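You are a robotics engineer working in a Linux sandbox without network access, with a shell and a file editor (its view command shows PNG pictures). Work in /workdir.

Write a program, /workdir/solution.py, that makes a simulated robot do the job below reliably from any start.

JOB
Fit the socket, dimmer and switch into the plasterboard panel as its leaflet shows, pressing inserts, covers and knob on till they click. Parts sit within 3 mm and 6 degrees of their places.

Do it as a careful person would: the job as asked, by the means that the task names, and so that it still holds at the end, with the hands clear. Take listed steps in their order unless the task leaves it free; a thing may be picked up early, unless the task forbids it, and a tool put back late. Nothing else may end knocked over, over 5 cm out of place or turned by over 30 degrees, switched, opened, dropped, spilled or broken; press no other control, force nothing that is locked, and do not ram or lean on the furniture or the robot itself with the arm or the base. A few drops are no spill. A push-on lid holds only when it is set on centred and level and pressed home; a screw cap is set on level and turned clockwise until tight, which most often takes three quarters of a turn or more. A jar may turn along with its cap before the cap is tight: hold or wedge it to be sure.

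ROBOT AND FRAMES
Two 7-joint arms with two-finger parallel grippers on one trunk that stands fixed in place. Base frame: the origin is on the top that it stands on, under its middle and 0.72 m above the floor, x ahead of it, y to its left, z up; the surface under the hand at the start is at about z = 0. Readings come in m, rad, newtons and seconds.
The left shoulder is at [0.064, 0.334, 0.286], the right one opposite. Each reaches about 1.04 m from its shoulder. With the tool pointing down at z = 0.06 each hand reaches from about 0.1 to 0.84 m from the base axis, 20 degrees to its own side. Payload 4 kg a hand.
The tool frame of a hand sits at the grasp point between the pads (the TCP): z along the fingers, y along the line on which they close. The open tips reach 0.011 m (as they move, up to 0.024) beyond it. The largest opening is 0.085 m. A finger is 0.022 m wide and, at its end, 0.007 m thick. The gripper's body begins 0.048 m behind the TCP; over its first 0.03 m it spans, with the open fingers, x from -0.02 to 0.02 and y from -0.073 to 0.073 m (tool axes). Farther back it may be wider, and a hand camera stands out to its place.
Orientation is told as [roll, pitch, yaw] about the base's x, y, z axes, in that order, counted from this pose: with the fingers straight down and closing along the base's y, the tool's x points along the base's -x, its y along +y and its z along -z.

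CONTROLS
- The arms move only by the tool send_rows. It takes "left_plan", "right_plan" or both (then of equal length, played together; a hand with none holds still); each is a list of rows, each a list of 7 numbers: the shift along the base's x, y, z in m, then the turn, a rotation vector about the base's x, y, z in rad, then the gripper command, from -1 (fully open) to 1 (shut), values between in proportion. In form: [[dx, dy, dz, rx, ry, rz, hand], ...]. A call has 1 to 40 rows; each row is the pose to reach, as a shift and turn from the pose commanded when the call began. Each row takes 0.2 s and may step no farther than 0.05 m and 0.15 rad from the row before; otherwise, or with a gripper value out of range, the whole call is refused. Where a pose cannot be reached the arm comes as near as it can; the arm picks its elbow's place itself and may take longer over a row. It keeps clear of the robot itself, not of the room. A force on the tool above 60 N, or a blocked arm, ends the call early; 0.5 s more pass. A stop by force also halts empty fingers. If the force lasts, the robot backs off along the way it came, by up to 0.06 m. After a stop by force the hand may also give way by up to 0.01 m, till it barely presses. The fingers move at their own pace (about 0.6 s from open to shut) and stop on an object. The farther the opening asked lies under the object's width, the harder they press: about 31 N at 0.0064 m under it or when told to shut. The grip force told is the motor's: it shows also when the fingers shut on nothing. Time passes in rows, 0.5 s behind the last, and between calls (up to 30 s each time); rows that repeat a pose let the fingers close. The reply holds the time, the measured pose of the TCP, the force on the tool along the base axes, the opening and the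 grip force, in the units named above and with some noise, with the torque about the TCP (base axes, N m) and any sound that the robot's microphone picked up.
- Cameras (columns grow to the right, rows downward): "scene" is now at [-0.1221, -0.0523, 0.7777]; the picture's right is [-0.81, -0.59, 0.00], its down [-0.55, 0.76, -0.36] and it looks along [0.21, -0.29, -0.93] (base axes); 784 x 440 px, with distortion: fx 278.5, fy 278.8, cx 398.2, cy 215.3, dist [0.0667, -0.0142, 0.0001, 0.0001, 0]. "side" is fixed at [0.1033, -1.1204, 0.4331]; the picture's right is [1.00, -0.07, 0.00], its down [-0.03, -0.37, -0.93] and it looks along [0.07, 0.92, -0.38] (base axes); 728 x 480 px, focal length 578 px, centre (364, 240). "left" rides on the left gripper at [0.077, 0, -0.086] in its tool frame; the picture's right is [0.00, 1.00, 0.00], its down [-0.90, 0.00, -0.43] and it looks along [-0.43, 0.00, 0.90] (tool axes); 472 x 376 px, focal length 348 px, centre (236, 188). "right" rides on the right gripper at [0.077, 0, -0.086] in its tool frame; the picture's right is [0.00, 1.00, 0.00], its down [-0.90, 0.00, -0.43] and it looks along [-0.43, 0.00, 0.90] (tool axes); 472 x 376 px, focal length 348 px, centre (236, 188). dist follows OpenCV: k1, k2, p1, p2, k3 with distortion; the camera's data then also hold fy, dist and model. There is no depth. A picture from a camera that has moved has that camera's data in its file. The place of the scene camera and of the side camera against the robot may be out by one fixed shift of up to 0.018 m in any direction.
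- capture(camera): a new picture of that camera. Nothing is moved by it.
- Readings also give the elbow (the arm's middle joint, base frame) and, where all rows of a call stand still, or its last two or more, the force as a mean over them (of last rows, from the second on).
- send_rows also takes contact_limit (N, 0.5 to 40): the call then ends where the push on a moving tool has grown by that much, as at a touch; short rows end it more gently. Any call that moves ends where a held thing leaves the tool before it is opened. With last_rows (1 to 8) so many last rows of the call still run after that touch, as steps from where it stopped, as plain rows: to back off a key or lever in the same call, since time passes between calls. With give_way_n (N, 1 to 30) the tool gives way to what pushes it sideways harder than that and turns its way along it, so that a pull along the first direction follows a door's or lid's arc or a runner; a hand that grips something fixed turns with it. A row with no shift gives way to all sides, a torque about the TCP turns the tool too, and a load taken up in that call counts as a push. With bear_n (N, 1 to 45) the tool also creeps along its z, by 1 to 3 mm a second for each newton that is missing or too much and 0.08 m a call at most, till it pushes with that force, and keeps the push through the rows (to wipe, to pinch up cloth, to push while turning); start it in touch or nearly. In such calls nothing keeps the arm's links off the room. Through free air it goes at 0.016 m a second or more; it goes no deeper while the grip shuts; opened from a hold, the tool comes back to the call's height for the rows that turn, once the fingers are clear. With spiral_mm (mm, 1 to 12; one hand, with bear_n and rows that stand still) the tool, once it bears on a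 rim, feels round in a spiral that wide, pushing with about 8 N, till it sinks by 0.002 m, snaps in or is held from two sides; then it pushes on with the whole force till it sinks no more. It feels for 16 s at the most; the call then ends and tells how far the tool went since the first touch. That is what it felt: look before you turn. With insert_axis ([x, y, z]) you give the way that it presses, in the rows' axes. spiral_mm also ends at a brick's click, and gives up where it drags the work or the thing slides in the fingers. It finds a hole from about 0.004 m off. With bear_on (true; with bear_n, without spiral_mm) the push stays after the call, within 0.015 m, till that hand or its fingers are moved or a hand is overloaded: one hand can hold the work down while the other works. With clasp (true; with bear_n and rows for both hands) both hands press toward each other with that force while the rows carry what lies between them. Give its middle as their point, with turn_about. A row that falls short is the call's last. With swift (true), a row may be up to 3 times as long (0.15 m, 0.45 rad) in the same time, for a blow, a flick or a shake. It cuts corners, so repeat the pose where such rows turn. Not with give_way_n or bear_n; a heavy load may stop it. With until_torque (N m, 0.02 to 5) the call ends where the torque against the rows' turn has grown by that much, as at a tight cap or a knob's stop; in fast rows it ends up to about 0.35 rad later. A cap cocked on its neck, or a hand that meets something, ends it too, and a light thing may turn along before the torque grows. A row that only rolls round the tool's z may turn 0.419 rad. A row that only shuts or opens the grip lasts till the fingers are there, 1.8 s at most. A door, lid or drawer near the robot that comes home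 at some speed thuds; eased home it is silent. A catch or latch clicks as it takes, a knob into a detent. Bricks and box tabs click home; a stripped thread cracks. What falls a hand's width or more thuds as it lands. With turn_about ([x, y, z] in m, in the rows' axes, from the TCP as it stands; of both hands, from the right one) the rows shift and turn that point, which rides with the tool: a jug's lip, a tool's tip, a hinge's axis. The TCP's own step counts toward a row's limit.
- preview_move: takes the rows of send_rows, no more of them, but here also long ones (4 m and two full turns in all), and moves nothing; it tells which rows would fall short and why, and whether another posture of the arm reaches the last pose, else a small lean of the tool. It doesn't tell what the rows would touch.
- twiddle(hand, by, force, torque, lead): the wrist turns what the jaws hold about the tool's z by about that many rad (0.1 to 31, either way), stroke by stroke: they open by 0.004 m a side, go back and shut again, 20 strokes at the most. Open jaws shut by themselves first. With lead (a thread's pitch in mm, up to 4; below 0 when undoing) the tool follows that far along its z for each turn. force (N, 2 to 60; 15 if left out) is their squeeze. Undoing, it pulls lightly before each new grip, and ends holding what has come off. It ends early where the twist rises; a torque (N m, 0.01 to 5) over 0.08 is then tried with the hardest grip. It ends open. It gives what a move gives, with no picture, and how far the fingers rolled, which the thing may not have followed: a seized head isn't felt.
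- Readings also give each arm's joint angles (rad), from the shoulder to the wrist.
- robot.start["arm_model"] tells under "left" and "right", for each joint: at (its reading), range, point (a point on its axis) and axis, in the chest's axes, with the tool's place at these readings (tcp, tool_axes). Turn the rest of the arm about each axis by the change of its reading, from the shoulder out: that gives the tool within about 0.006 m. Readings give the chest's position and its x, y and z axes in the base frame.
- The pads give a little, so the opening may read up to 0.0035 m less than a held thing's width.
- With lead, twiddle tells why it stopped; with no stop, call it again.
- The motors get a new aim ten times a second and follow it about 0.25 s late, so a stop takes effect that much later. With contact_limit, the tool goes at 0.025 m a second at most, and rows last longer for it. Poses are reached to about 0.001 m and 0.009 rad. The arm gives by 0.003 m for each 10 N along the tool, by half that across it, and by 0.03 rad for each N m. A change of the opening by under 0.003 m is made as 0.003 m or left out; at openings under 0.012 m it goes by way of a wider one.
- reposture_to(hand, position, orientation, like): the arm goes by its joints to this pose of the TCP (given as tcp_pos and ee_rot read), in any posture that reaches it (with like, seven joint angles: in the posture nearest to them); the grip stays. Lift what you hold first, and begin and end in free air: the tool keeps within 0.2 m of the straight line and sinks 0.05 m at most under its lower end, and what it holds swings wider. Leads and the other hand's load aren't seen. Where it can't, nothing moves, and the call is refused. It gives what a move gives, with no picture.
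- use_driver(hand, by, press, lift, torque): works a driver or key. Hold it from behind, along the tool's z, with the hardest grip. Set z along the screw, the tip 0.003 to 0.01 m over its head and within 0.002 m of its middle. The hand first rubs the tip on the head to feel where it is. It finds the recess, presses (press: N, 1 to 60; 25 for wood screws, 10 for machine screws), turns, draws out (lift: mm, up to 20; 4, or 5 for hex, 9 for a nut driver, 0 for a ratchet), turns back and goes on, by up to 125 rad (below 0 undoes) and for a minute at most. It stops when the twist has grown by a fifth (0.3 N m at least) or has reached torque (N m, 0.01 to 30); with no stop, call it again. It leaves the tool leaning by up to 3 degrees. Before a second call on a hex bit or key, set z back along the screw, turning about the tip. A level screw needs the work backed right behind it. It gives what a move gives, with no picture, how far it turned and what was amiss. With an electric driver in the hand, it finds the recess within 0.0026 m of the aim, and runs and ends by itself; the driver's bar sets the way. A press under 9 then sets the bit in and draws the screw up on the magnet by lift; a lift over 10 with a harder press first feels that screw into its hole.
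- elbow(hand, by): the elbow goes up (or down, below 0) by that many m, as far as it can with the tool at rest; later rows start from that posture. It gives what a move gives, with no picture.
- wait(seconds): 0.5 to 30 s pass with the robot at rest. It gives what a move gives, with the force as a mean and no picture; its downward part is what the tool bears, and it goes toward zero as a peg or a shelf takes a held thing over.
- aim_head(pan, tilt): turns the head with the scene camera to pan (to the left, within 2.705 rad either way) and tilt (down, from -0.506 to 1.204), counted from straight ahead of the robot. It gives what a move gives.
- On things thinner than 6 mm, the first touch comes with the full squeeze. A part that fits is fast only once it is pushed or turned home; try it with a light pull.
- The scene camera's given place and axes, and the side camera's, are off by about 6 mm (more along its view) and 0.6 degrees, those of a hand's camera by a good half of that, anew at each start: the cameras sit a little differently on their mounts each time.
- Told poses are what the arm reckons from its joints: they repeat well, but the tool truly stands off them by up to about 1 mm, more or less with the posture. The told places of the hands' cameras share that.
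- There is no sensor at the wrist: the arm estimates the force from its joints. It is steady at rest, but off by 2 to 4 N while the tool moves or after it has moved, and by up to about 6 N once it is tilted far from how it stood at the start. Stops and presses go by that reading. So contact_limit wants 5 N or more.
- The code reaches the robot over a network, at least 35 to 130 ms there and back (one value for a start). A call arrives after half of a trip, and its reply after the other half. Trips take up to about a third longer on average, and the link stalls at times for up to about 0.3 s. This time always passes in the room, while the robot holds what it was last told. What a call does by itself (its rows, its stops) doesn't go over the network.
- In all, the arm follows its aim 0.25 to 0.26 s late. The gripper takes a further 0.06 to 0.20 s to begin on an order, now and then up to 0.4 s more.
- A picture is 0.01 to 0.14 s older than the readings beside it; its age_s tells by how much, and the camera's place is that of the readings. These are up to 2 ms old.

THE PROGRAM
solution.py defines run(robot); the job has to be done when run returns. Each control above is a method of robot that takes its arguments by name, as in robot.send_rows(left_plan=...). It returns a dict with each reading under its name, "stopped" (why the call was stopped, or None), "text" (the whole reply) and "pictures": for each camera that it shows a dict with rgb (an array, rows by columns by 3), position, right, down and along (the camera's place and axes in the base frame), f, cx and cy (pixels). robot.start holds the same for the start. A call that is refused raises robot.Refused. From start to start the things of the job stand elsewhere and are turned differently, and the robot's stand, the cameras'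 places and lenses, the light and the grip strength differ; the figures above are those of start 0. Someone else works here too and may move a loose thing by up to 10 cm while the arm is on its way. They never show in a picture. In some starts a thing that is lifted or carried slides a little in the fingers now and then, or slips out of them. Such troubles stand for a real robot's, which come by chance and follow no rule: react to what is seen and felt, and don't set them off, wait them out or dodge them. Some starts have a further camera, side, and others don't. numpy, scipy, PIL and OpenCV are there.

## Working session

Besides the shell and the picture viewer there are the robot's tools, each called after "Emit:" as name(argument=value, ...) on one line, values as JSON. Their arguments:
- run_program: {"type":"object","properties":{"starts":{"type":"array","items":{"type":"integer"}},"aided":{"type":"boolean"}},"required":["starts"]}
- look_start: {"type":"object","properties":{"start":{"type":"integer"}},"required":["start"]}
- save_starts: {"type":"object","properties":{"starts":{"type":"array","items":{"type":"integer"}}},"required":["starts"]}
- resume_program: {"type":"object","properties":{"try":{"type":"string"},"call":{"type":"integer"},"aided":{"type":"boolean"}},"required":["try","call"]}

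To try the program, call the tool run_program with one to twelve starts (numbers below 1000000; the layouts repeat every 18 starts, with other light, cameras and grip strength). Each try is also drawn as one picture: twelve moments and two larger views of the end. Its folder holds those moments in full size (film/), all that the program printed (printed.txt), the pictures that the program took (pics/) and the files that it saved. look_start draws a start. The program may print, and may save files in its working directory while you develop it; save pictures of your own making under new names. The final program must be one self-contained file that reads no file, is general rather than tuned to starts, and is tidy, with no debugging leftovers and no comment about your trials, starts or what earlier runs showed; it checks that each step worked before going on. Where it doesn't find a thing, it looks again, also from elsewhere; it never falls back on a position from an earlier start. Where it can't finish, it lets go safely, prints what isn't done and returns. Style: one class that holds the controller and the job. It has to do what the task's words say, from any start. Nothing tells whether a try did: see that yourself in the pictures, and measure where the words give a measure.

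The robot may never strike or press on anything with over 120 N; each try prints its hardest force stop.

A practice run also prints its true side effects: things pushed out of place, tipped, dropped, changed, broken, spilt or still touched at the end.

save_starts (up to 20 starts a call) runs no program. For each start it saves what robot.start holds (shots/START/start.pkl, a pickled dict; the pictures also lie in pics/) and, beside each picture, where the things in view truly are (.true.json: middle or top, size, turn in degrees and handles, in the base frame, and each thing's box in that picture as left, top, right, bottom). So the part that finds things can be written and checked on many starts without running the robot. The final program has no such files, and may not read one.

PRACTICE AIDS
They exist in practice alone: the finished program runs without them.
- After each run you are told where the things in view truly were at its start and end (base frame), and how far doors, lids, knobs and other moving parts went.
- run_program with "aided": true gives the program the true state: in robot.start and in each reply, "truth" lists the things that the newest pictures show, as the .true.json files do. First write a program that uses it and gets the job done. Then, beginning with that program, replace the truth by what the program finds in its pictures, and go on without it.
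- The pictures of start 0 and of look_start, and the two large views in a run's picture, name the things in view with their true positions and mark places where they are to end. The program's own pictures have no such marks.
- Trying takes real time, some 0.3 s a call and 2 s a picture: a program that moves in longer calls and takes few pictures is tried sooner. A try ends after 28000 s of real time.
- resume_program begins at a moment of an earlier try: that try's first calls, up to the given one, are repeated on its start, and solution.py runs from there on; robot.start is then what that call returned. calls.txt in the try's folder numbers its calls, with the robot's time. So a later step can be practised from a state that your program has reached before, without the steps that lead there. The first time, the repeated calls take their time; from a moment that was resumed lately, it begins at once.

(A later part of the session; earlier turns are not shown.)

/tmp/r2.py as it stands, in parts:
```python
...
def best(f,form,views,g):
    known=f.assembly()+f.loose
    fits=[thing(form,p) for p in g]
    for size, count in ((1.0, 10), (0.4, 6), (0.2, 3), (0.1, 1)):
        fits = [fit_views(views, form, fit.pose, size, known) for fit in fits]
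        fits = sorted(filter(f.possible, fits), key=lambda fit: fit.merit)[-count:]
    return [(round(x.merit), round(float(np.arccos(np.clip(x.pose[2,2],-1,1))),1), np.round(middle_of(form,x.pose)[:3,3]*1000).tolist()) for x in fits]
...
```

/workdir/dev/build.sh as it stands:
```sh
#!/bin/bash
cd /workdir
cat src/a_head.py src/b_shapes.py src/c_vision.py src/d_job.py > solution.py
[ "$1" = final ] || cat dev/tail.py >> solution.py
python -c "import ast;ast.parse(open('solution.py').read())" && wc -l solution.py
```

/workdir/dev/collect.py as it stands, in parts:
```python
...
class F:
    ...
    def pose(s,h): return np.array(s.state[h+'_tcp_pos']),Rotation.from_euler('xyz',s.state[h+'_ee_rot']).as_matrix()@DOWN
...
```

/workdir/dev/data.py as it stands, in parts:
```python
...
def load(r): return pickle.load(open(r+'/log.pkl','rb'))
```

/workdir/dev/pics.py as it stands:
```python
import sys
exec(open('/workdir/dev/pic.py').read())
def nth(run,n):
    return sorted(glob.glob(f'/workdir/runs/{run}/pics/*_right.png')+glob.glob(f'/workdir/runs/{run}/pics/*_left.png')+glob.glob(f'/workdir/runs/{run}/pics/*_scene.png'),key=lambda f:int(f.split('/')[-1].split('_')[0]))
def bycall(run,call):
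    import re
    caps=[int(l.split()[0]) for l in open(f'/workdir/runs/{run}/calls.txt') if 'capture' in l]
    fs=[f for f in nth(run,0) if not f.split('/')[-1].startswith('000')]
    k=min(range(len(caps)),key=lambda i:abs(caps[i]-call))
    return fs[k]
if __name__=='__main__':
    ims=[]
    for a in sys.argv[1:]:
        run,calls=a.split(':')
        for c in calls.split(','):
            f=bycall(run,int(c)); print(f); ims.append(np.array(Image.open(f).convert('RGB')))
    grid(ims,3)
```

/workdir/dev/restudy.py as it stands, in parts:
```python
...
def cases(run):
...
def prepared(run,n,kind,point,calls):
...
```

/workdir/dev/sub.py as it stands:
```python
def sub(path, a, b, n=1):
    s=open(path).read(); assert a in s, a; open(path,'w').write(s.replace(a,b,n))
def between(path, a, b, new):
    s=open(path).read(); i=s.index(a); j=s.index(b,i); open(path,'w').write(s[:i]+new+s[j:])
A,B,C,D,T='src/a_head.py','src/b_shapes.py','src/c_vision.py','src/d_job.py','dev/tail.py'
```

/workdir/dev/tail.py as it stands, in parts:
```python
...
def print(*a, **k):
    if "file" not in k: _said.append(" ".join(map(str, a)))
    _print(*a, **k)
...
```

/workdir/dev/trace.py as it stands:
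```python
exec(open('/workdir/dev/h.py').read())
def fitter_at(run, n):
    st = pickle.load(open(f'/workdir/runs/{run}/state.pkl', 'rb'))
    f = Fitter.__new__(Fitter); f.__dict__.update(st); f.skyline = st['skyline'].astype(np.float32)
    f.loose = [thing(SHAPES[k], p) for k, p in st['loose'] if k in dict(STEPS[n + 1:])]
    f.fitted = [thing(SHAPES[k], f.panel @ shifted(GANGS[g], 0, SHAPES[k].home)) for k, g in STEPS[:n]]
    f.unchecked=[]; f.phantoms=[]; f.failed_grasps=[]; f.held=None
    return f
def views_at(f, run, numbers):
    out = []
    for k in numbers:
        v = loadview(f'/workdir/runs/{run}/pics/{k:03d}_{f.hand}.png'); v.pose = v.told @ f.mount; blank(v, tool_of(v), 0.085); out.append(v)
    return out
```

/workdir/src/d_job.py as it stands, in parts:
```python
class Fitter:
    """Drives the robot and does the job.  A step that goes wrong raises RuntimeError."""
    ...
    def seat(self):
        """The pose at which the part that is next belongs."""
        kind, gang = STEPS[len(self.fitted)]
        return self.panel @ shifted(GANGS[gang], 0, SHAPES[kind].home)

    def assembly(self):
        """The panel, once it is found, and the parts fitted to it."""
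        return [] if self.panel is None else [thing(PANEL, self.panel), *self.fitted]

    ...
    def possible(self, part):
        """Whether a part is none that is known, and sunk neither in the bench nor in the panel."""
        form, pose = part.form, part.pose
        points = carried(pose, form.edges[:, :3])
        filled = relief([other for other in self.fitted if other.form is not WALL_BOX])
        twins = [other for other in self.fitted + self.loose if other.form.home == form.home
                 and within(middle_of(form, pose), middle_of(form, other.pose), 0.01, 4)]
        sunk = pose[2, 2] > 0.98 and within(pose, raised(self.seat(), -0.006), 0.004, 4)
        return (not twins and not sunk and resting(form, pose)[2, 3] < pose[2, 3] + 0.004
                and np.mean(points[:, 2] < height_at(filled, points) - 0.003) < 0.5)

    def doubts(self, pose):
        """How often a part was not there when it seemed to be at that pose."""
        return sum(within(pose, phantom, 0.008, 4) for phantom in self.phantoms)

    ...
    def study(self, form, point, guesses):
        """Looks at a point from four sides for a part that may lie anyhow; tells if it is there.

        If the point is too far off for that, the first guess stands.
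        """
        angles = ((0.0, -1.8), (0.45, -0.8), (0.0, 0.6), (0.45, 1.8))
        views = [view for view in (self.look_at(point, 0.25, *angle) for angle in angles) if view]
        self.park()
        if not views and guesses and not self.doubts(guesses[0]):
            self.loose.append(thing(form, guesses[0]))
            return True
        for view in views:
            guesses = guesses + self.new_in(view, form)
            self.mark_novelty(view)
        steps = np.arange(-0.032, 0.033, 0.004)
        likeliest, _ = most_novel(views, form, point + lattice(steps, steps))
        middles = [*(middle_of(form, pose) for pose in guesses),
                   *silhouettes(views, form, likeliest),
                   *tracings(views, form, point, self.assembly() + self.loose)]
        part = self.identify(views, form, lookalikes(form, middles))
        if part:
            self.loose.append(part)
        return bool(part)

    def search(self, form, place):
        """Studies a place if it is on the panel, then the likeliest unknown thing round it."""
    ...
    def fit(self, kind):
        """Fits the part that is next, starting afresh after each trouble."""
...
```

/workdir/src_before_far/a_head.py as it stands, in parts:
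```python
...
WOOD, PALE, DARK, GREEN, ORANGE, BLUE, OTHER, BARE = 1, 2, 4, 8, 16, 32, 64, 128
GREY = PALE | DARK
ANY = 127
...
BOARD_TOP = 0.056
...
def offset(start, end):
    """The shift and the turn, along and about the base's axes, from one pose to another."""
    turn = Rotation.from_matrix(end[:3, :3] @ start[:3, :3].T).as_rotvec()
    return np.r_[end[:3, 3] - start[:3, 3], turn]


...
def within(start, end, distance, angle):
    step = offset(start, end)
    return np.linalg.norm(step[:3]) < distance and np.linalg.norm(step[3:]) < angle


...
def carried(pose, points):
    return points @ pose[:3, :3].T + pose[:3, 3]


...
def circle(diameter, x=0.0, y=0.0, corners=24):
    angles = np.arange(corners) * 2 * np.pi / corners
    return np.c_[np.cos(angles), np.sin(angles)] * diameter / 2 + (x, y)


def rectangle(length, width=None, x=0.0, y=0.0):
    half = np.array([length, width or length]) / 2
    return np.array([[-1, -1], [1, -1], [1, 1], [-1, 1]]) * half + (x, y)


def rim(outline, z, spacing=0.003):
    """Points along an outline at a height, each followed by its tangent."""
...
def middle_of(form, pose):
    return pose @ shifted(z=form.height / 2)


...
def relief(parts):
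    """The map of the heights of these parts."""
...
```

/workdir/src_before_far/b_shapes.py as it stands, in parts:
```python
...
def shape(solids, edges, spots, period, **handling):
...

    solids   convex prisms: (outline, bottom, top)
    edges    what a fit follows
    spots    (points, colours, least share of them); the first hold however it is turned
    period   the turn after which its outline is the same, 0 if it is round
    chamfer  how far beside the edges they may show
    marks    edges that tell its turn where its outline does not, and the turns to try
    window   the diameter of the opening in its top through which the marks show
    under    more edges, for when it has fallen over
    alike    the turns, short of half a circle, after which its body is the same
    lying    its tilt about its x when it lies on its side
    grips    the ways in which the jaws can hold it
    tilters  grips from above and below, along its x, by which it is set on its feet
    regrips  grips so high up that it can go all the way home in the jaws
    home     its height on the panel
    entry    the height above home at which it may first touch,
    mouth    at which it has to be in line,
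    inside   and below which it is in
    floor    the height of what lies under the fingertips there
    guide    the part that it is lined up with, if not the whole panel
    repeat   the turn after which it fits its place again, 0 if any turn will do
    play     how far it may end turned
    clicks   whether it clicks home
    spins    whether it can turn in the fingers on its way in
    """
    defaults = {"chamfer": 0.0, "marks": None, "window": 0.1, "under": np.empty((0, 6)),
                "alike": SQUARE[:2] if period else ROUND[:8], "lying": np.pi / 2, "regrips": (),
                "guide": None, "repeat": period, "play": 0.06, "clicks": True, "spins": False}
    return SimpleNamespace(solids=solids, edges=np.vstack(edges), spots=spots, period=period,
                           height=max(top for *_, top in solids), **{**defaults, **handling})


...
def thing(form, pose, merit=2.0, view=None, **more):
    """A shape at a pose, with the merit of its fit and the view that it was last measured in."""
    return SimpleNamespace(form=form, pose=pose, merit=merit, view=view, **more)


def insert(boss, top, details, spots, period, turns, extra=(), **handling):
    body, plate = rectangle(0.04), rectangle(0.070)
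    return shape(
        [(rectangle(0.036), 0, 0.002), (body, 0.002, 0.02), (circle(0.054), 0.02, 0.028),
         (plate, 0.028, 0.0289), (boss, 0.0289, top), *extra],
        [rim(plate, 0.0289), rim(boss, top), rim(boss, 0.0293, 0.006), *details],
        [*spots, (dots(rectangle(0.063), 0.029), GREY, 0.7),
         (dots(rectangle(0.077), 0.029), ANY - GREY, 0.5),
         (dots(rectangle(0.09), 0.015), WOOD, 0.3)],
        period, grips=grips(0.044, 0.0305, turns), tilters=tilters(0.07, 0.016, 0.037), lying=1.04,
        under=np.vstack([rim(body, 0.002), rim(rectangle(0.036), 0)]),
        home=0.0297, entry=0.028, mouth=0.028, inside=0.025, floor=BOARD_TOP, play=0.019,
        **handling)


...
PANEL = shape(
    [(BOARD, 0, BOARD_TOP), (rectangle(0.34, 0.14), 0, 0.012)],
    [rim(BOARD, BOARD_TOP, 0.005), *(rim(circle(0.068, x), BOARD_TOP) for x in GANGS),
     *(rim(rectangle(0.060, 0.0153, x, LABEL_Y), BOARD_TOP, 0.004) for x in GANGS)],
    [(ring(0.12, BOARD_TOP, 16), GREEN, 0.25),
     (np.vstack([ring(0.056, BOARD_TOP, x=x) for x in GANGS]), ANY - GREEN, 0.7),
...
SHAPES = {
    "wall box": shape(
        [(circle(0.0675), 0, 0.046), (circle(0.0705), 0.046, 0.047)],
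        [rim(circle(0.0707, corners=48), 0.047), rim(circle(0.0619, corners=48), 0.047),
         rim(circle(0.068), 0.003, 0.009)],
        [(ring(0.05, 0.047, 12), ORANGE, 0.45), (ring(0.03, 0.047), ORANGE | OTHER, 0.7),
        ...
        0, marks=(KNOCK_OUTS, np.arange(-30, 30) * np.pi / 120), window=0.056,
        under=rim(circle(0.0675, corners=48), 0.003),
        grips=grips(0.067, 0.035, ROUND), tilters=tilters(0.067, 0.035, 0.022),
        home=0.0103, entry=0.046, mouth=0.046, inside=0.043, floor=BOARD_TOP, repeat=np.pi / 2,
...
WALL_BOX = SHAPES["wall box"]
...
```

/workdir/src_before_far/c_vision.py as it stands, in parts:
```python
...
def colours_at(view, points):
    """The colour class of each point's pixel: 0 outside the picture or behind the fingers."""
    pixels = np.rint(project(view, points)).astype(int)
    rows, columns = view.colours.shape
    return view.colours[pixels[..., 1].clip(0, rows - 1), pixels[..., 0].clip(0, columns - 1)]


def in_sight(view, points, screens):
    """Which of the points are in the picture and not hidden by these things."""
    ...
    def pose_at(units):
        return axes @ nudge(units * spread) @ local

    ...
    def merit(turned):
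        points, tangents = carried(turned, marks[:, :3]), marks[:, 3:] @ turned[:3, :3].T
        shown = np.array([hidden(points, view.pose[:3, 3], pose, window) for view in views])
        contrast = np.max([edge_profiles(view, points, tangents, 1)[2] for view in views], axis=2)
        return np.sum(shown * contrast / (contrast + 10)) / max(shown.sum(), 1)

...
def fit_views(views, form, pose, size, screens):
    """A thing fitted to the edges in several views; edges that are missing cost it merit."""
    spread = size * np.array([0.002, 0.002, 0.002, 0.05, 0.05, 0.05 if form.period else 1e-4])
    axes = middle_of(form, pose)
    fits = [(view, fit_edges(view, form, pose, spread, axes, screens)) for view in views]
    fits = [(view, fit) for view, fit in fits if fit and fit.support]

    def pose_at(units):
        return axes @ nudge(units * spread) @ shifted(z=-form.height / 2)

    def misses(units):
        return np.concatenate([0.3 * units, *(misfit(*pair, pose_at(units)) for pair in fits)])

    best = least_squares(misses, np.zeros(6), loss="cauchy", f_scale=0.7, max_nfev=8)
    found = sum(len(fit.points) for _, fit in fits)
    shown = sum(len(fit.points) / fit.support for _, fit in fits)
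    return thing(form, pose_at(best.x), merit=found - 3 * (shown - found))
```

```bash
cd /workdir && cat > dev/seatcheck.py <<'E'
import sys, glob, pickle, os
os.environ["OMP_NUM_THREADS"]="1"; os.environ["OPENBLAS_NUM_THREADS"]="1"
import numpy as np
from multiprocessing import Pool
src="".join(open(f"src/{n}.py").read() for n in ("a_head","b_shapes","c_vision","d_job"))
exec(src)
cv2.setNumThreads(1)
def one(path):
    d=pickle.load(open(path,"rb"))
    s=Fitter.__new__(Fitter)
    s.panel=d["panel"]; s.phantoms=[]
    s.fitted=[thing(SHAPES[n],p) for n,p in d["fitted"]]; s.loose=[thing(SHAPES[n],p) for n,p in d["loose"]]
    views=[SimpleNamespace(**{**v,"image":v["image"].astype(np.float32)}) for v in d["views"]]
    form=SHAPES[d["form"]]
    known, fits = s.assembly() + s.loose, [thing(form, pose) for pose in d["guesses"]]
    for size, count in ((1.0, 10), (0.4, 6), (0.2, 3), (0.1, 1)):
        fits = [fit_views(views, form, fit.pose, size, known) for fit in fits]
        fits = sorted(filter(s.possible, fits), key=lambda fit: fit.merit)[-count:]
    if not fits: return (d["form"], d["tag"], -999, path[9:], "")
    f=fits[0]
    shares=[]
    for points,wanted,least in form.spots:
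        found=np.concatenate([colours_at(v,carried(f.pose,points)) for v in views])
        shares.append("%.2f"%((found&wanted>0).sum()/max((found>0).sum(),1)))
    o=offset(s.seat(),f.pose)
    return (d["form"], d["tag"], round(f.merit), path[9:], "off %s tilt %.2f shares %s"%(np.round(o[:3]*1000,1),np.arccos(min(f.pose[2,2],1)),shares))
if __name__=="__main__":
    files=sorted(glob.glob(sys.argv[1]))
    with Pool(int(sys.argv[2]) if len(sys.argv)>2 else 4) as p: res=p.map(one,files,1)
    pickle.dump(res,open("/tmp/res.pkl","wb"))
    for r in sorted(res):
        if r[2]>-60 or r[1]!="empty": print(*r)
E
nproc; time python dev/seatcheck.py 'runs/074_*/id_*.pkl' $(nproc)
```

```text
2
dimmer cover empty 6 start224/id_12.pkl off [-0.3  1.3 -1.9] tilt 0.15 shares ['0.34', '0.04', '0.44', '0.77', '0.00', '0.00']
dimmer cover empty 23 start226/id_10.pkl off [ 1.2  1.2 -1.5] tilt 0.14 shares ['0.34', '0.02', '0.50', '0.81', '0.01', '0.00']
dimmer cover empty 248 start225/id_09.pkl off [-1.1 -1.6 17.7] tilt 2.84 shares ['0.25', '0.00', '0.56', '0.64', '0.07', '0.00']
dimmer cover other 356 start224/id_13.pkl off [ -39.5 -262.   -59.2] tilt 0.01 shares ['1.00', '1.00', '1.00', '1.00', '1.00', '1.00']
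dimmer cover seated 243 start222/id_10.pkl off [-0.2 -0.3  1. ] tilt 0.00 shares ['1.00', '1.00', '0.00', '1.00', '0.00', '0.00']
dimmer cover seated 286 start221/id_11.pkl off [-0.2 -0.3  0.4] tilt 0.03 shares ['1.00', '1.00', '0.00', '1.00', '0.00', '0.00']
dimmer cover seated 330 start224/id_14.pkl off [-0.1  0.5 -0.4] tilt 0.01 shares ['1.00', '1.00', '0.00', '1.00', '0.00', '0.00']
dimmer cover seated 336 start226/id_11.pkl off [ 0.2  0.3 -0.1] tilt 0.01 shares ['1.00', '1.00', '0.00', '1.00', '0.00', '0.00']
dimmer cover seated 337 start225/id_10.pkl off [-0.1  0.4 -0. ] tilt 0.02 shares ['1.00', '1.00', '0.00', '1.00', '0.00', '0.00']
dimmer cover seated 343 start223/id_10.pkl off [-0.3 -0.1  0. ] tilt 0.02 shares ['1.00', '1.00', '0.00', '1.00', '0.00', '0.00']
dimmer insert empty -56 start226/id_05.pkl off [22.2  2.1 -9.6] tilt 1.21 shares ['0.00', '0.00', '0.82', '0.01']
dimmer insert other 615 start224/id_05.pkl off [-171.8 -172.3  -30.1] tilt 0.01 shares ['1.00', '1.00', '1.00', '1.00']
frame empty 0 start225/id_06.pkl off [ -4.6  13.4 -12.8] tilt 0.09 shares ['0.65', '0.32', '0.54', '0.57', '0.47', '0.62']
frame empty 93 start223/id_06.pkl off [ -3.7  15.3 -14.8] tilt 0.15 shares ['0.62', '0.30', '0.49', '0.62', '0.55', '0.74']
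knob other 206 start224/id_18.pkl off [  41.6 -273.5  -74.4] tilt 0.03 shares ['1.00', '1.00', '1.00']
knob seated 201 start221/id_15.pkl off [1.4 0.3 1.9] tilt 0.07 shares ['1.00', '0.00', '0.00']
knob seated 203 start222/id_14.pkl off [0.5 0.4 0.2] tilt 0.05 shares ['1.00', '0.00', '0.00']
knob seated 204 start223/id_14.pkl off [1.2 0.  0.7] tilt 0.06 shares ['1.00', '0.00', '0.00']
knob seated 204 start224/id_19.pkl off [-0.1  0.9  2.2] tilt 0.01 shares ['1.00', '0.00', '0.00']
knob seated 204 start225/id_14.pkl off [0.4 0.2 3.1] tilt 0.01 shares ['1.00', '0.00', '0.00']
knob seated 208 start226/id_15.pkl off [1.3 0.1 0.5] tilt 0.06 shares ['1.00', '0.00', '0.00']
socket cover seated 280 start223/id_08.pkl off [ 0.3 -0.1  1.2] tilt 0.01 shares ['1.00', '0.03', '1.00', '0.00', '0.00']
socket cover seated 296 start222/id_08.pkl off [ 0.1 -0.2  1.4] tilt 0.01 shares ['1.00', '0.03', '1.00', '0.00', '0.00']
socket cover seated 388 start221/id_08.pkl off [ 0.1 -0.4  1.2] tilt 0.01 shares ['1.00', '0.03', '1.00', '0.00', '0.00']
socket cover seated 390 start224/id_11.pkl off [0.  1.  0.4] tilt 0.01 shares ['1.00', '0.00', '1.00', '0.00', '0.00']
socket cover seated 392 start221/id_09.pkl off [ 0.1 -0.8  0.7] tilt 0.01 shares ['1.00', '0.03', '1.00', '0.00', '0.00']
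socket cover seated 393 start225/id_08.pkl off [ 0.2 -0.2  0.7] tilt 0.01 shares ['1.00', '0.03', '1.00', '0.00', '0.00']
socket cover seated 418 start226/id_09.pkl off [-0.2  0.1  0.5] tilt 0.01 shares ['1.00', '0.03', '1.00', '0.00', '0.00']
switch insert empty -52 start221/id_05.pkl off [12.7  0.6  5. ] tilt 1.51 shares ['1.00', '1.00', '0.03', '0.21', '0.75', '0.03']
switch insert other 738 start224/id_07.pkl off [  79.3 -136.   -29.7] tilt 0.00 shares ['1.00', '1.00', '1.00', '1.00', '0.98', '0.98']
switch insert other 790 start224/id_08.pkl off [-0.3  0.4 -0.2] tilt 0.01 shares ['1.00', '1.00', '1.00', '1.00', '0.75', '0.00']
switch rocker empty -3 start224/id_15.pkl off [ 47.5 -16.1  -5.2] tilt 3.05 shares ['0.38', '0.00', '0.00', '0.42', '0.68', '0.33']
switch rocker empty 36 start222/id_11.pkl off [ 47.2 -18.6 -23.5] tilt 0.28 shares ['0.47', '0.38', '0.00', '0.41', '0.68', '0.35']
switch rocker empty 88 start226/id_12.pkl off [ 48.5 -17.2  -6.5] tilt 3.10 shares ['0.38', '0.38', '0.00', '0.42', '0.69', '0.33']
switch rocker empty 89 start221/id_12.pkl off [ 48.7 -19.   -6.7] tilt 3.10 shares ['0.38', '0.00', '0.00', '0.33', '0.75', '0.33']
switch rocker seated 308 start222/id_12.pkl off [-0.2  0.3  1.3] tilt 0.01 shares ['1.00', '1.00', '1.00', '1.00', '0.00', '0.00']
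switch rocker seated 384 start223/id_12.pkl off [ 0.  -0.1  1.6] tilt 0.02 shares ['1.00', '1.00', '1.00', '1.00', '0.00', '0.00']
switch rocker seated 394 start226/id_13.pkl off [ 0.1 -0.2  0.7] tilt 0.01 shares ['1.00', '1.00', '1.00', '1.00', '0.00', '0.00']
switch rocker seated 396 start221/id_13.pkl off [ 0.2 -0.2  1.3] tilt 0.02 shares ['1.00', '1.00', '1.00', '1.00', '0.00', '0.00']
switch rocker seated 398 start225/id_12.pkl off [-0.1 -0.   0.8] tilt 0.01 shares ['1.00', '1.00', '1.00', '1.00', '0.00', '0.00']
switch rocker seated 436 start224/id_16.pkl off [-0.1  0.   0.3] tilt 0.00 shares ['1.00', '1.00', '1.00', '1.00', '0.00', '0.00']
wall box empty 121 start222/id_01.pkl off [ 1.   0.1 50.4] tilt 2.97 shares ['0.00', '0.00', '0.02', '0.02', '0.98', '0.16']
wall box empty 167 start221/id_01.pkl off [ 0.4  0.1 50.3] tilt 3.05 shares ['0.00', '0.00', '0.00', '0.08', '0.97', '0.16']
wall box empty 176 start224/id_01.pkl off [ 0.2  0.3 50.3] tilt 3.09 shares ['0.00', '0.00', '0.00', '0.14', '0.94', '0.16']
wall box empty 220 start223/id_01.pkl off [ 0.5  0.5 51.1] tilt 3.06 shares ['0.00', '0.00', '0.00', '0.02', '0.98', '0.16']
wall box empty 224 start225/id_01.pkl off [ 0.5  0.5 51.1] tilt 3.07 shares ['0.00', '0.00', '0.00', '0.09', '0.98', '0.16']
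wall box empty 230 start222/id_02.pkl off [-0.1 68.4 58.9] tilt 2.96 shares ['0.90', '1.00', '1.00', '1.00', '0.61', '0.13']
wall box empty 230 start226/id_01.pkl off [ 0.2  0.6 50.5] tilt 3.08 shares ['0.00', '0.00', '0.00', '0.06', '0.97', '0.14']
wall box empty 264 start221/id_02.pkl off [ 0.6  0.  50.7] tilt 3.08 shares ['0.00', '0.00', '0.00', '0.08', '0.97', '0.02']
wall box empty 268 start223/id_02.pkl off [ 0.3 -0.  51.4] tilt 3.11 shares ['0.00', '0.00', '0.00', '0.06', '0.91', '0.00']
wall box empty 268 start226/id_02.pkl off [ 0.1  0.  50.8] tilt 3.11 shares ['0.00', '0.00', '0.00', '0.08', '0.97', '0.02']
wall box empty 270 start224/id_02.pkl off [ 0.2  0.  51.1] tilt 3.12 shares ['0.00', '0.00', '0.00', '0.09', '0.97', '0.00']
wall box empty 270 start225/id_02.pkl off [ 0.3  0.  51. ] tilt 3.11 shares ['0.00', '0.00', '0.00', '0.03', '0.95', '0.02']
wall box other 568 start226/id_03.pkl off [177.  197.1 -10.3] tilt 0.00 shares ['0.88', '1.00', '1.00', '1.00', '1.00', '1.00']
real	7m26.689s
user	14m26.840s
sys	0m3.953s
```

```bash
cd /workdir && cat dev/restudy.py; for d in runs/0[56]*; do n=$(grep "SEARCH" $d/log.txt 2>/dev/null | grep -v "\[\] merits" | grep -c -v "tilt 0.0"); [ "$n" -gt 0 ] && [ -d $d/pics ] && [ $(ls $d/pics | wc -l) -gt 10 ] && echo -n "$d:$n "; done
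```

```text
exec(open('/workdir/dev/trace.py').read())
exec(open('/workdir/dev/pics.py').read().split("if __name__")[0].split("\n",2)[2])
import re,os,time
def cases(run):
    n=0
    caps=[int(l.split()[0]) for l in open(f'/workdir/runs/{run}/calls.txt') if 'capture' in l]
    for l in open(f'/workdir/runs/{run}/log.txt'):
        if l.startswith("== ("): n+=1
        m=re.match(r"  SEARCH (.*?) \[(.*?)\] #(\d+)-(\d+) (.*) merits (.*)",l)
        if m:
            a,b=int(m[3]),int(m[4])
            yield n,m[1],np.array(m[2].split(),float)/1000,[c for c in caps if a<c<=b],m[5],m[6]
def prepared(run,n,kind,point,calls):
    f=fitter_at(run,n); f.phantoms=[]; form=SHAPES[kind]
    nums=[int(bycall(run,c).split('/')[-1].split('_')[0]) for c in calls]
    views=views_at(f,run,nums)
    f.loose=[p for p in f.loose if np.linalg.norm(p.pose[:2,3]-point[:2])>0.03]
    cache=f'/tmp/rs_{run}_{calls[0]}.pkl'
    if os.path.exists(cache): return f,form,views,pickle.load(open(cache,'rb'))
    for v in views: f.mark_novelty(v)
    steps = np.arange(-0.032, 0.033, 0.004)
    lk,_=most_novel(views, form, point + lattice(steps, steps))
    g=lookalikes(form,silhouettes(views,form,lk)+tracings(views,form,point,f.assembly()+f.loose))
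    pickle.dump(g,open(cache,'wb'))
    return f,form,views,g
runs/050_start122:2 runs/050_start123:5 runs/050_start124:3 runs/050_start125:6 runs/051_start124:7 runs/053_start140:8 runs/053_start142:2 runs/053_start143:7 runs/054_start144:1 runs/054_start145:2 runs/054_start146:1 runs/054_start147:1 runs/054_start148:2 runs/055_start149:9 runs/055_start150:5 runs/055_start151:2 runs/055_start152:6 runs/055_start153:4 runs/055_start154:1 runs/058_start148:3 runs/058_start167:2 runs/058_start170:1 runs/061_start182:2 runs/062_start189:1 runs/065_start201:4 runs/065_start202:11 runs/065_start203:4 runs/065_start204:3 runs/065_start205:6 runs/069_start215:3 
```

```bash
cd /workdir && cat > dev/tones.py <<'E'
import os
os.environ["OMP_NUM_THREADS"]="1"; os.environ["OPENBLAS_NUM_THREADS"]="1"
exec(open('/workdir/dev/restudy.py').read())
from multiprocessing import Pool
cv2.setNumThreads(1)
def hist(views, form, pose, known):
    pts=carried(pose,form.spots[0][0])
    found=np.concatenate([colours_at(v,pts)[in_sight(v,pts,known)] for v in views])
    return " ".join("%s %.2f"%(n,np.mean(found&b>0)) for n,b in dict(wood=WOOD,pale=PALE,dark=DARK,green=GREEN,orange=ORANGE,blue=BLUE,other=OTHER).items() if len(found) and np.mean(found&b>0)>0.04)+" n %d"%len(found)
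def one(job):
    run,n,kind,point,calls,found,merits=job
    try:
        f,form,views,g=prepared(run,n,kind,point,calls)
    except Exception as e: return f"{run} {kind} ERR {e!r}"
    known, fits = f.assembly() + f.loose, [thing(form, pose) for pose in g]
    for size, count in ((1.0, 10), (0.4, 6), (0.2, 3), (0.1, 1)):
        fits = [fit_views(views, form, fit.pose, size, known) for fit in fits]
        fits = sorted(filter(f.possible, fits), key=lambda fit: fit.merit)[-count:]
    if not fits: return f"{kind} {run} none; was {found}"
    b=fits[0]
    pickle.dump((run,n,kind,point,calls,b.pose,b.merit),open(f"/tmp/best_{run}_{calls[0]}.pkl","wb"))
    return f"{kind} {run[4:]} m {b.merit:.0f} (was {merits[2:6]}) z {b.pose[2,3]*1000:.0f} tilt {np.arccos(np.clip(b.pose[2,2],-1,1)):.1f} | {hist(views,form,b.pose,known)}"
if __name__=="__main__":
    jobs=[]
    for run in sys.argv[1:]:
        for n,kind,point,calls,found,merits in cases(run):
            m=re.search(r"tilt ([\d.]+)",found)
            if m and float(m[1])>0.3 and calls: jobs.append((run,n,kind,point,calls,found,merits))
    print(len(jobs))
    with Pool(2) as p:
        for r in sorted(p.map(one,jobs,1)): print(r)
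E
time python dev/tones.py 055_start149 055_start150 055_start152 055_start153 065_start201 065_start202 065_start205 069_start215 062_start189 2>&1 | tail -60
```

```text
48
dimmer insert start149 m 554 (was 546,) z 8 tilt 0.4 | blue 0.97 n 32
dimmer insert start150 m 632 (was 580,) z 12 tilt 0.5 | blue 1.00 n 32
dimmer insert start152 m 652 (was 205,) z 16 tilt 1.0 | blue 0.97 n 32
dimmer insert start189 m 641 (was 641,) z 15 tilt 1.0 | blue 0.94 n 32
frame start215 m 1766 (was 1763) z 11 tilt 3.1 | pale 1.00 n 48
frame start215 m 1848 (was 1847) z 11 tilt 3.1 | pale 0.98 n 48
frame start215 m 860 (was 1652) z 41 tilt 1.6 | wood 0.19 pale 0.81 n 48
knob start149 m -144 (was 167,) z 17 tilt 1.6 | wood 0.36 pale 0.64 n 64
knob start149 m 254 (was 190,) z 18 tilt 1.6 | wood 0.58 pale 0.42 n 64
knob start152 m 297 (was 281,) z 17 tilt 1.6 | wood 0.55 pale 0.45 n 64
knob start153 m 324 (was 312,) z 19 tilt 1.6 | wood 0.58 pale 0.42 n 64
knob start201 m 186 (was 202,) z 17 tilt 1.6 | wood 0.53 pale 0.42 dark 0.05 n 64
knob start201 m 280 (was 280,) z 16 tilt 3.1 | pale 0.94 dark 0.05 n 64
knob start202 m 200 (was 193,) z 17 tilt 1.5 | wood 0.50 pale 0.45 dark 0.05 n 64
knob start202 m 280 (was 280,) z 15 tilt 3.1 | pale 1.00 n 64
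knob start205 m 308 (was 312,) z 65 tilt 0.6 | pale 1.00 n 64
socket cover start149 m 493 (was 232,) z 27 tilt 1.6 | wood 0.25 pale 0.75 n 32
socket cover start149 m 498 (was 386,) z 14 tilt 3.1 | pale 0.88 dark 0.12 n 32
socket cover start149 m 525 (was 429,) z 14 tilt 3.1 | wood 0.06 pale 0.94 n 32
socket cover start150 m 472 (was 352,) z 29 tilt 1.6 | wood 0.38 pale 0.62 n 32
socket cover start150 m 523 (was 335,) z 28 tilt 1.6 | wood 0.47 pale 0.53 n 32
socket cover start152 m 530 (was 413,) z 28 tilt 1.6 | wood 0.22 pale 0.78 n 32
socket cover start153 m 603 (was 332,) z 28 tilt 1.6 | wood 0.50 pale 0.50 n 32
socket cover start201 m -211 (was 584,) z 50 tilt 0.2 | pale 1.00 n 8
socket cover start201 m 449 (was 449,) z 27 tilt 1.6 | wood 0.56 pale 0.44 n 32
socket cover start202 m -418 (was 500,) z 39 tilt 2.8 | wood 0.25 pale 0.75 n 32
socket cover start202 m 460 (was 456,) z 28 tilt 1.6 | wood 0.50 pale 0.50 n 32
socket cover start202 m 562 (was 562,) z 14 tilt 3.1 | pale 1.00 n 32
socket cover start202 m 602 (was 602,) z 14 tilt 3.1 | pale 1.00 n 32
socket cover start202 m 618 (was 618,) z 15 tilt 3.1 | pale 0.94 dark 0.06 n 32
socket cover start205 m 398 (was 398,) z 65 tilt 0.3 | pale 1.00 n 32
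switch rocker start149 m 533 (was 493,) z 14 tilt 3.1 | pale 1.00 n 32
switch rocker start149 m 554 (was 430,) z 14 tilt 3.1 | pale 1.00 n 32
switch rocker start149 m 577 (was 285,) z 28 tilt 1.6 | wood 0.25 pale 0.75 n 32
switch rocker start150 m 460 (was 270,) z 26 tilt 1.6 | wood 0.38 pale 0.59 n 32
switch rocker start150 m 578 (was 550,) z 14 tilt 3.1 | pale 0.94 dark 0.06 n 32
switch rocker start152 m 531 (was 283,) z 27 tilt 1.6 | wood 0.53 pale 0.47 n 32
switch rocker start152 m 566 (was 486,) z 14 tilt 3.1 | pale 1.00 n 32
switch rocker start152 m 616 (was 580,) z 13 tilt 3.1 | pale 0.97 n 32
switch rocker start153 m 574 (was 498,) z 14 tilt 3.1 | pale 1.00 n 32
switch rocker start153 m 594 (was 430,) z 28 tilt 1.6 | wood 0.25 pale 0.75 n 32
switch rocker start202 m 446 (was 446,) z 28 tilt 1.6 | wood 0.31 pale 0.69 n 32
switch rocker start202 m 482 (was 482,) z 14 tilt 3.1 | pale 0.94 dark 0.06 n 32
switch rocker start202 m 510 (was 510,) z 14 tilt 3.1 | pale 0.97 n 32
switch rocker start202 m 591 (was 587,) z 14 tilt 3.1 | pale 0.94 dark 0.06 n 32
switch rocker start205 m -21 (was 487,) z 18 tilt 2.9 | pale 1.00 n 32
switch rocker start205 m 576 (was 576,) z 28 tilt 1.6 | wood 0.50 pale 0.50 n 32
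switch rocker start205 m 616 (was 616,) z 14 tilt 3.1 | pale 0.84 dark 0.16 n 32
real	7m54.006s
user	14m28.361s
sys	0m51.126s
```

```bash
cd /workdir && python - <<'E'
exec(open('dev/sub.py').read())
sub(B,'''    under    more edges, for when it has fallen over
''','''    under    more edges, for when it has fallen over
    tones    the colours that it can show, however it lies and whatever light is thrown on it
''')
sub(B,'''                "guide": None, "repeat": period, "play": 0.06, "clicks": True, "spins": False}
''','''                "guide": None, "repeat": period, "play": 0.06, "clicks": True, "spins": False,
                "tones": GREY | WOOD}
''')
sub(B,'''        under=np.vstack([rim(body, 0.002), rim(rectangle(0.036), 0)]),
''','''        under=np.vstack([rim(body, 0.002), rim(rectangle(0.036), 0)]), tones=ANY - GREEN,
''')
sub(B,'''        under=rim(circle(0.0675, corners=48), 0.003),
''','''        under=rim(circle(0.0675, corners=48), 0.003), tones=ORANGE | OTHER,
''')
sub(C,'''    """A thing fitted to the edges in several views; edges that are missing cost it merit."""
''','''    """A thing fitted to the edges in several views; missing edges and wrong colours cost merit."""
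''')
sub(C,'''    return thing(form, pose_at(best.x), merit=found - 3 * (shown - found))
''','''    spots = carried(pose_at(best.x), form.spots[0][0])
    colours = np.hstack([colours_at(view, spots)[in_sight(view, spots, screens)] for view in views])
    wrong = np.sum(colours & form.tones == 0) / max(len(colours), 1)
    return thing(form, pose_at(best.x), merit=found * (1 - wrong) - 3 * (shown - found))
''')
sub(D,'''        if not views and guesses and not self.doubts(guesses[0]):
            self.loose.append(thing(form, guesses[0]))
            return True
''','''        if not views:
            far = [thing(form, pose) for pose in guesses[:1] if not self.doubts(pose)]
            self.loose += far
            return bool(far)
''')
sub(D,'''        twins = [other for other in self.fitted + self.loose if other.form.home == form.home
                 and within(middle_of(form, pose), middle_of(form, other.pose), 0.01, 4)]
''','''        middle, room = middle_of(form, pose), max(form.height / 2, 0.01)
        twins = [other for other in self.fitted + self.loose if other.form.home == form.home
                 and within(middle, middle_of(form, other.pose), room, 4)]
''')
E
awk 'length>100' src/*.py; dev/build.sh
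cat > /tmp/chk.py <<'E'
import os,glob
os.environ["OMP_NUM_THREADS"]="1"; os.environ["OPENBLAS_NUM_THREADS"]="1"
exec(open('/workdir/dev/restudy.py').read())
out=[]
for p in sorted(glob.glob('/tmp/best_*.pkl')):
    run,n,kind,point,calls,pose,m=pickle.load(open(p,'rb'))
    f,form,views,g=prepared(run,n,kind,point,calls)
    r=fit_views(views,form,pose,0.1,f.assembly()+f.loose)
    out.append(f"{kind[:8]} {m:.0f}>{r.merit:.0f}")
print("; ".join(sorted(out)))
E
python - <<'E'
import pickle,shutil,os
os.makedirs('/tmp/sel',exist_ok=True)
res=pickle.load(open('/tmp/res.pkl','rb'))
seen={}
for form,tag,m,path,_ in sorted(res):
    k=(form,tag); 
    if (tag=="empty" and m>-10 and (form!="wall box" or path in("start222/id_02.pkl","start221/id_01.pkl","start224/id_02.pkl","start226/id_01.pkl"))) or (tag!="empty" and k not in seen):
        seen[k]=1
        shutil.copy('/workdir/runs/074_'+path,'/tmp/sel/'+path.replace('/','_'))
print(len(os.listdir('/tmp/sel')))
E
time python /tmp/chk.py; sed -i 's/if r\[2\]>-60 or r\[1\]!="empty": print/print/' dev/seatcheck.py; time python dev/seatcheck.py '/tmp/sel/*.pkl' 2
```

```text
1872 solution.py
22
dimmer i 554>538; dimmer i 632>636; dimmer i 641>621; dimmer i 652>648; frame 1766>1758; frame 1848>1848; frame 860>886; knob -144>-124; knob 186>186; knob 200>196; knob 254>254; knob 280>280; knob 280>280; knob 297>301; knob 308>304; knob 324>320; socket c -211>-178; socket c -418>-406; socket c 398>394; socket c 449>437; socket c 460>452; socket c 472>472; socket c 493>493; socket c 498>498; socket c 523>511; socket c 525>529; socket c 530>530; socket c 562>562; socket c 602>602; socket c 603>595; socket c 618>618; switch r -21>-21; switch r 446>442; switch r 460>447; switch r 482>482; switch r 510>510; switch r 531>538; switch r 533>529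; switch r 554>554; switch r 566>566; switch r 574>574; switch r 576>571; switch r 577>577; switch r 578>578; switch r 591>591; switch r 594>586; switch r 616>616; switch r 616>616
dimmer cover empty -163 start224_id_12.pkl off [-0.3  1.3 -1.9] tilt 0.15 shares ['0.34', '0.04', '0.44', '0.77', '0.00', '0.00']
dimmer cover empty -145 start226_id_10.pkl off [ 1.2  1.2 -1.5] tilt 0.14 shares ['0.34', '0.02', '0.50', '0.81', '0.01', '0.00']
dimmer cover empty 70 start225_id_09.pkl off [-1.1 -1.6 17.7] tilt 2.84 shares ['0.25', '0.00', '0.56', '0.64', '0.07', '0.00']
dimmer cover other 356 start224_id_13.pkl off [ -39.5 -262.   -59.2] tilt 0.01 shares ['1.00', '1.00', '1.00', '1.00', '1.00', '1.00']
dimmer cover seated 243 start222_id_10.pkl off [-0.2 -0.3  1. ] tilt 0.00 shares ['1.00', '1.00', '0.00', '1.00', '0.00', '0.00']
dimmer insert other 615 start224_id_05.pkl off [-171.8 -172.3  -30.1] tilt 0.01 shares ['1.00', '1.00', '1.00', '1.00']
frame empty 0 start225_id_06.pkl off [ -4.6  13.4 -12.8] tilt 0.09 shares ['0.65', '0.32', '0.54', '0.57', '0.47', '0.62']
frame empty 93 start223_id_06.pkl off [ -3.7  15.3 -14.8] tilt 0.15 shares ['0.62', '0.30', '0.49', '0.62', '0.55', '0.74']
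knob other 206 start224_id_18.pkl off [  41.6 -273.5  -74.4] tilt 0.03 shares ['1.00', '1.00', '1.00']
knob seated 201 start221_id_15.pkl off [1.4 0.3 1.9] tilt 0.07 shares ['1.00', '0.00', '0.00']
socket cover seated 280 start223_id_08.pkl off [ 0.3 -0.1  1.2] tilt 0.01 shares ['1.00', '0.03', '1.00', '0.00', '0.00']
switch insert other 738 start224_id_07.pkl off [  79.3 -136.   -29.7] tilt 0.00 shares ['1.00', '1.00', '1.00', '1.00', '0.98', '0.98']
switch rocker empty -3 start224_id_15.pkl off [ 47.5 -16.1  -5.2] tilt 3.05 shares ['0.38', '0.00', '0.00', '0.42', '0.68', '0.33']
switch rocker empty 36 start222_id_11.pkl off [ 47.2 -18.6 -23.5] tilt 0.28 shares ['0.47', '0.38', '0.00', '0.41', '0.68', '0.35']
switch rocker empty 88 start226_id_12.pkl off [ 48.5 -17.2  -6.5] tilt 3.10 shares ['0.38', '0.38', '0.00', '0.42', '0.69', '0.33']
switch rocker empty 89 start221_id_12.pkl off [ 48.7 -19.   -6.7] tilt 3.10 shares ['0.38', '0.00', '0.00', '0.33', '0.75', '0.33']
switch rocker seated 308 start222_id_12.pkl off [-0.2  0.3  1.3] tilt 0.01 shares ['1.00', '1.00', '1.00', '1.00', '0.00', '0.00']
wall box empty 167 start221_id_01.pkl off [ 0.4  0.1 50.3] tilt 3.05 shares ['0.00', '0.00', '0.00', '0.08', '0.97', '0.16']
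wall box empty 172 start222_id_02.pkl off [ 0.7  0.3 49.9] tilt 3.01 shares ['0.00', '0.00', '0.00', '0.02', '0.97', '0.03']
wall box empty 230 start226_id_01.pkl off [ 0.2  0.6 50.5] tilt 3.08 shares ['0.00', '0.00', '0.00', '0.06', '0.97', '0.14']
wall box empty 270 start224_id_02.pkl off [ 0.2  0.  51.1] tilt 3.12 shares ['0.00', '0.00', '0.00', '0.09', '0.97', '0.00']
wall box other 568 start226_id_03.pkl off [177.  197.1 -10.3] tilt 0.00 shares ['0.88', '1.00', '1.00', '1.00', '1.00', '1.00']
real	0m21.039s
user	0m20.357s
sys	0m0.576s

real	2m8.743s
user	4m4.979s
sys	0m2.512s
```

```bash
cd /workdir && python - <<'E'
exec(open('dev/sub.py').read())
sub(C,'''    spots = carried(pose_at(best.x), form.spots[0][0])
    colours = np.hstack([colours_at(view, spots)[in_sight(view, spots, screens)] for view in views])
    wrong = np.sum(colours & form.tones == 0) / max(len(colours), 1)
    return thing(form, pose_at(best.x), merit=found * (1 - wrong) - 3 * (shown - found))
''','''    top = form.spots[0][0]
    spots = carried(pose_at(best.x), np.vstack([top, top * (1, 1, 0)]))
    colours = np.hstack([colours_at(view, spots)[in_sight(view, spots, screens)] for view in views])
    wrong = np.sum(colours & form.tones == 0) / max(len(colours), 1)
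    return thing(form, pose_at(best.x), merit=found * (1 - 1.5 * wrong) - 3 * (shown - found))
''')
sub(D,'''        filled = relief([other for other in self.fitted if other.form is not WALL_BOX])
''','''        hollow = (PANEL, WALL_BOX) if form.home < BOARD_TOP else ()
        filled = relief([other for other in self.assembly()
                         if not any(other.form is kind for kind in hollow)])
''')
E
grep -n "def possible" -A16 src/d_job.py; awk 'length>100' src/*.py; dev/build.sh; python /tmp/chk.py; python dev/seatcheck.py '/tmp/sel/*.pkl' 2
```

```text
382:    def possible(self, part):
383-        """Whether a part is none that is known, and sunk neither in the bench nor in the panel."""
384-        form, pose = part.form, part.pose
385-        points = carried(pose, form.edges[:, :3])
386-        hollow = (PANEL, WALL_BOX) if form.home < BOARD_TOP else ()
387-        filled = relief([other for other in self.assembly()
388-                         if not any(other.form is kind for kind in hollow)])
389-        middle, room = middle_of(form, pose), max(form.height / 2, 0.01)
390-        twins = [other for other in self.fitted + self.loose if other.form.home == form.home
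391-                 and within(middle, middle_of(form, other.pose), room, 4)]
392-        sunk = pose[2, 2] > 0.98 and within(pose, raised(self.seat(), -0.006), 0.004, 4)
393-        return (not twins and not sunk and resting(form, pose)[2, 3] < pose[2, 3] + 0.004
394-                and np.mean(points[:, 2] < height_at(filled, points) - 0.003) < 0.5)
395-
396-    def doubts(self, pose):
397-        """How often a part was not there when it seemed to be at that pose."""
398-        return sum(within(pose, phantom, 0.008, 4) for phantom in self.phantoms)
1875 solution.py
dimmer i 554>538; dimmer i 632>636; dimmer i 641>621; dimmer i 652>648; frame 1766>1758; frame 1848>1848; frame 860>886; knob -144>-124; knob 186>186; knob 200>196; knob 254>254; knob 280>280; knob 280>280; knob 297>297; knob 308>300; knob 324>320; socket c -211>-178; socket c -418>-406; socket c 398>303; socket c 449>437; socket c 460>452; socket c 472>472; socket c 493>493; socket c 498>498; socket c 523>511; socket c 525>529; socket c 530>530; socket c 562>562; socket c 602>602; socket c 603>595; socket c 618>618; switch r -21>-21; switch r 446>442; switch r 460>451; switch r 482>482; switch r 510>510; switch r 531>538; switch r 533>529; switch r 554>554; switch r 566>566; switch r 574>574; switch r 576>571; switch r 577>577; switch r 578>578; switch r 591>591; switch r 594>586; switch r 616>616; switch r 616>616
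dimmer cover empty -250 start224_id_12.pkl off [-2.4  0.4  0.2] tilt 0.45 shares ['0.28', '0.02', '0.88', '0.70', '0.00', '0.00']
dimmer cover empty -201 start226_id_10.pkl off [ 1.2  1.2 -1.5] tilt 0.14 shares ['0.34', '0.02', '0.50', '0.81', '0.01', '0.00']
dimmer cover empty -170 start225_id_09.pkl off [-1.1 -1.6 17.7] tilt 2.84 shares ['0.25', '0.00', '0.56', '0.64', '0.07', '0.00']
dimmer cover other 356 start224_id_13.pkl off [ -39.5 -262.   -59.2] tilt 0.01 shares ['1.00', '1.00', '1.00', '1.00', '1.00', '1.00']
dimmer cover seated 243 start222_id_10.pkl off [-0.2 -0.3  1. ] tilt 0.00 shares ['1.00', '1.00', '0.00', '1.00', '0.00', '0.00']
dimmer insert other 615 start224_id_05.pkl off [-171.8 -172.3  -30.1] tilt 0.01 shares ['1.00', '1.00', '1.00', '1.00']
frame empty -704 start225_id_06.pkl off [-6.2 -6.2 -8.3] tilt 0.01 shares ['0.75', '0.42', '0.75', '0.75', '0.53', '0.71']
frame empty -632 start223_id_06.pkl off [-6.1 -6.4 -8.2] tilt 0.01 shares ['0.75', '0.41', '0.75', '0.75', '0.53', '0.71']
knob other 206 start224_id_18.pkl off [  41.6 -273.5  -74.4] tilt 0.03 shares ['1.00', '1.00', '1.00']
knob seated 201 start221_id_15.pkl off [1.4 0.3 1.9] tilt 0.07 shares ['1.00', '0.00', '0.00']
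socket cover seated 280 start223_id_08.pkl off [ 0.3 -0.1  1.2] tilt 0.01 shares ['1.00', '0.03', '1.00', '0.00', '0.00']
switch insert other 738 start224_id_07.pkl off [  79.3 -136.   -29.7] tilt 0.00 shares ['1.00', '1.00', '1.00', '1.00', '0.98', '0.98']
switch rocker empty -296 start221_id_12.pkl off [ 0.8 -0.6  4.3] tilt 0.09 shares ['0.88', '0.62', '1.00', '1.00', '0.04', '0.00']
switch rocker empty -281 start226_id_12.pkl off [0.4 0.5 0.5] tilt 0.06 shares ['0.88', '0.00', '0.55', '0.92', '0.00', '0.00']
switch rocker empty -271 start224_id_15.pkl off [ 0.6  0.9 27.7] tilt 2.53 shares ['0.78', '0.38', '0.17', '0.97', '0.04', '0.00']
switch rocker empty -230 start222_id_11.pkl off [-8.   0.7 15.2] tilt 2.21 shares ['0.81', '0.00', '0.75', '0.84', '0.04', '0.00']
switch rocker seated 308 start222_id_12.pkl off [-0.2  0.3  1.3] tilt 0.01 shares ['1.00', '1.00', '1.00', '1.00', '0.00', '0.00']
wall box empty 0 start221_id_01.pkl off [ 0.  0. 47.] tilt 3.14 shares ['0.00', '0.00', '0.00', '0.06', '0.98', '0.09']
wall box empty 0 start222_id_02.pkl off [ -80.5 -135.5   81.5] tilt 1.13 shares ['0.00', '0.00', '0.00', '0.00', '1.00', '0.38']
wall box empty 0 start224_id_02.pkl off [ 0.  0. 47.] tilt 3.14 shares ['0.00', '0.00', '0.00', '0.05', '0.95', '0.00']
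wall box empty 0 start226_id_01.pkl off [ 0.  0. 47.] tilt 3.14 shares ['0.00', '0.00', '0.02', '0.05', '0.98', '0.11']
wall box other 568 start226_id_03.pkl off [177.  197.1 -10.3] tilt 0.00 shares ['0.88', '1.00', '1.00', '1.00', '1.00', '1.00']
```

```bash
cd /workdir && python - <<'E'
exec(open('dev/sub.py').read())
sub(D,'''        hollow = (PANEL, WALL_BOX) if form.home < BOARD_TOP else ()
        filled = relief([other for other in self.assembly()
                         if not any(other.form is kind for kind in hollow)])
''','''        inserts = [other for other in self.fitted if other.form is not WALL_BOX]
        filled = relief(inserts if form.home < BOARD_TOP else self.assembly())
''')
E
dev/build.sh; for r in 055_start149 058_start148 061_start182 065_start201; do echo "== $r"; grep -n "^DROPS\|^SHARE\|^TILT" runs/$r/solution.py; done; cat dev/drops3.py | head -40
```

```text
1874 solution.py
== 055_start149
1785:DROPS, SEED = (1,4,7,9,10), 5
== 058_start148
1796:DROPS, RADII, SEED = (3,4,5), (0.003,0.05), 5
== 061_start182
== 065_start201
1842:DROPS, RADII, SEED = (7,8,9,10), (0.002,0.07), 11

_sight = Fitter.sight
_dropped = set()
def _drop(s, seat):
    n = len(s.fitted)
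    if n in _dropped or n not in DROPS:
        return _sight(s, seat)
    _dropped.add(n)
    rng = np.random.default_rng(int(abs(s.panel[0, 3]) * 1e5) + n + SEED)
    half = np.ptp(s.held.form.edges[:, 1]) / 2
    for _ in range(60):
        place = s.panel @ shifted(rng.uniform(-.12, .12), rng.choice([-1, 1]) * (0.07 + half * rng.uniform(0.75, 1.1)), 0.06, rng.uniform(0, 7))
        pose = place @ np.linalg.inv(s.held.pose)
        if height_at(s.obstacles(0.0), carried(s.panel, carried(np.linalg.inv(s.panel), place[:3, 3]) * (1, 1.3, 0))) < 0.005 and s.effort(pose, s.maps(), 0.085) < 1 and s.feasible([pose]): break
    s.travel(pose)
    L("  DROP", _name(s.held.form), _mm(s.tool() @ s.held.pose))
    s.held, s.lost, s.unchecked = None, s.aim, s.open_boxes()
    s.set_gap(FULL_OPENING)
    raise RuntimeError("dropped on purpose")
Fitter.sight = _drop
_search = Fitter.search
def _budget(s, *a):
    if _n[0] > 1200: raise LookupError("budget of this test is used up")
    return _search(s, *a)
Fitter.search = _budget
```

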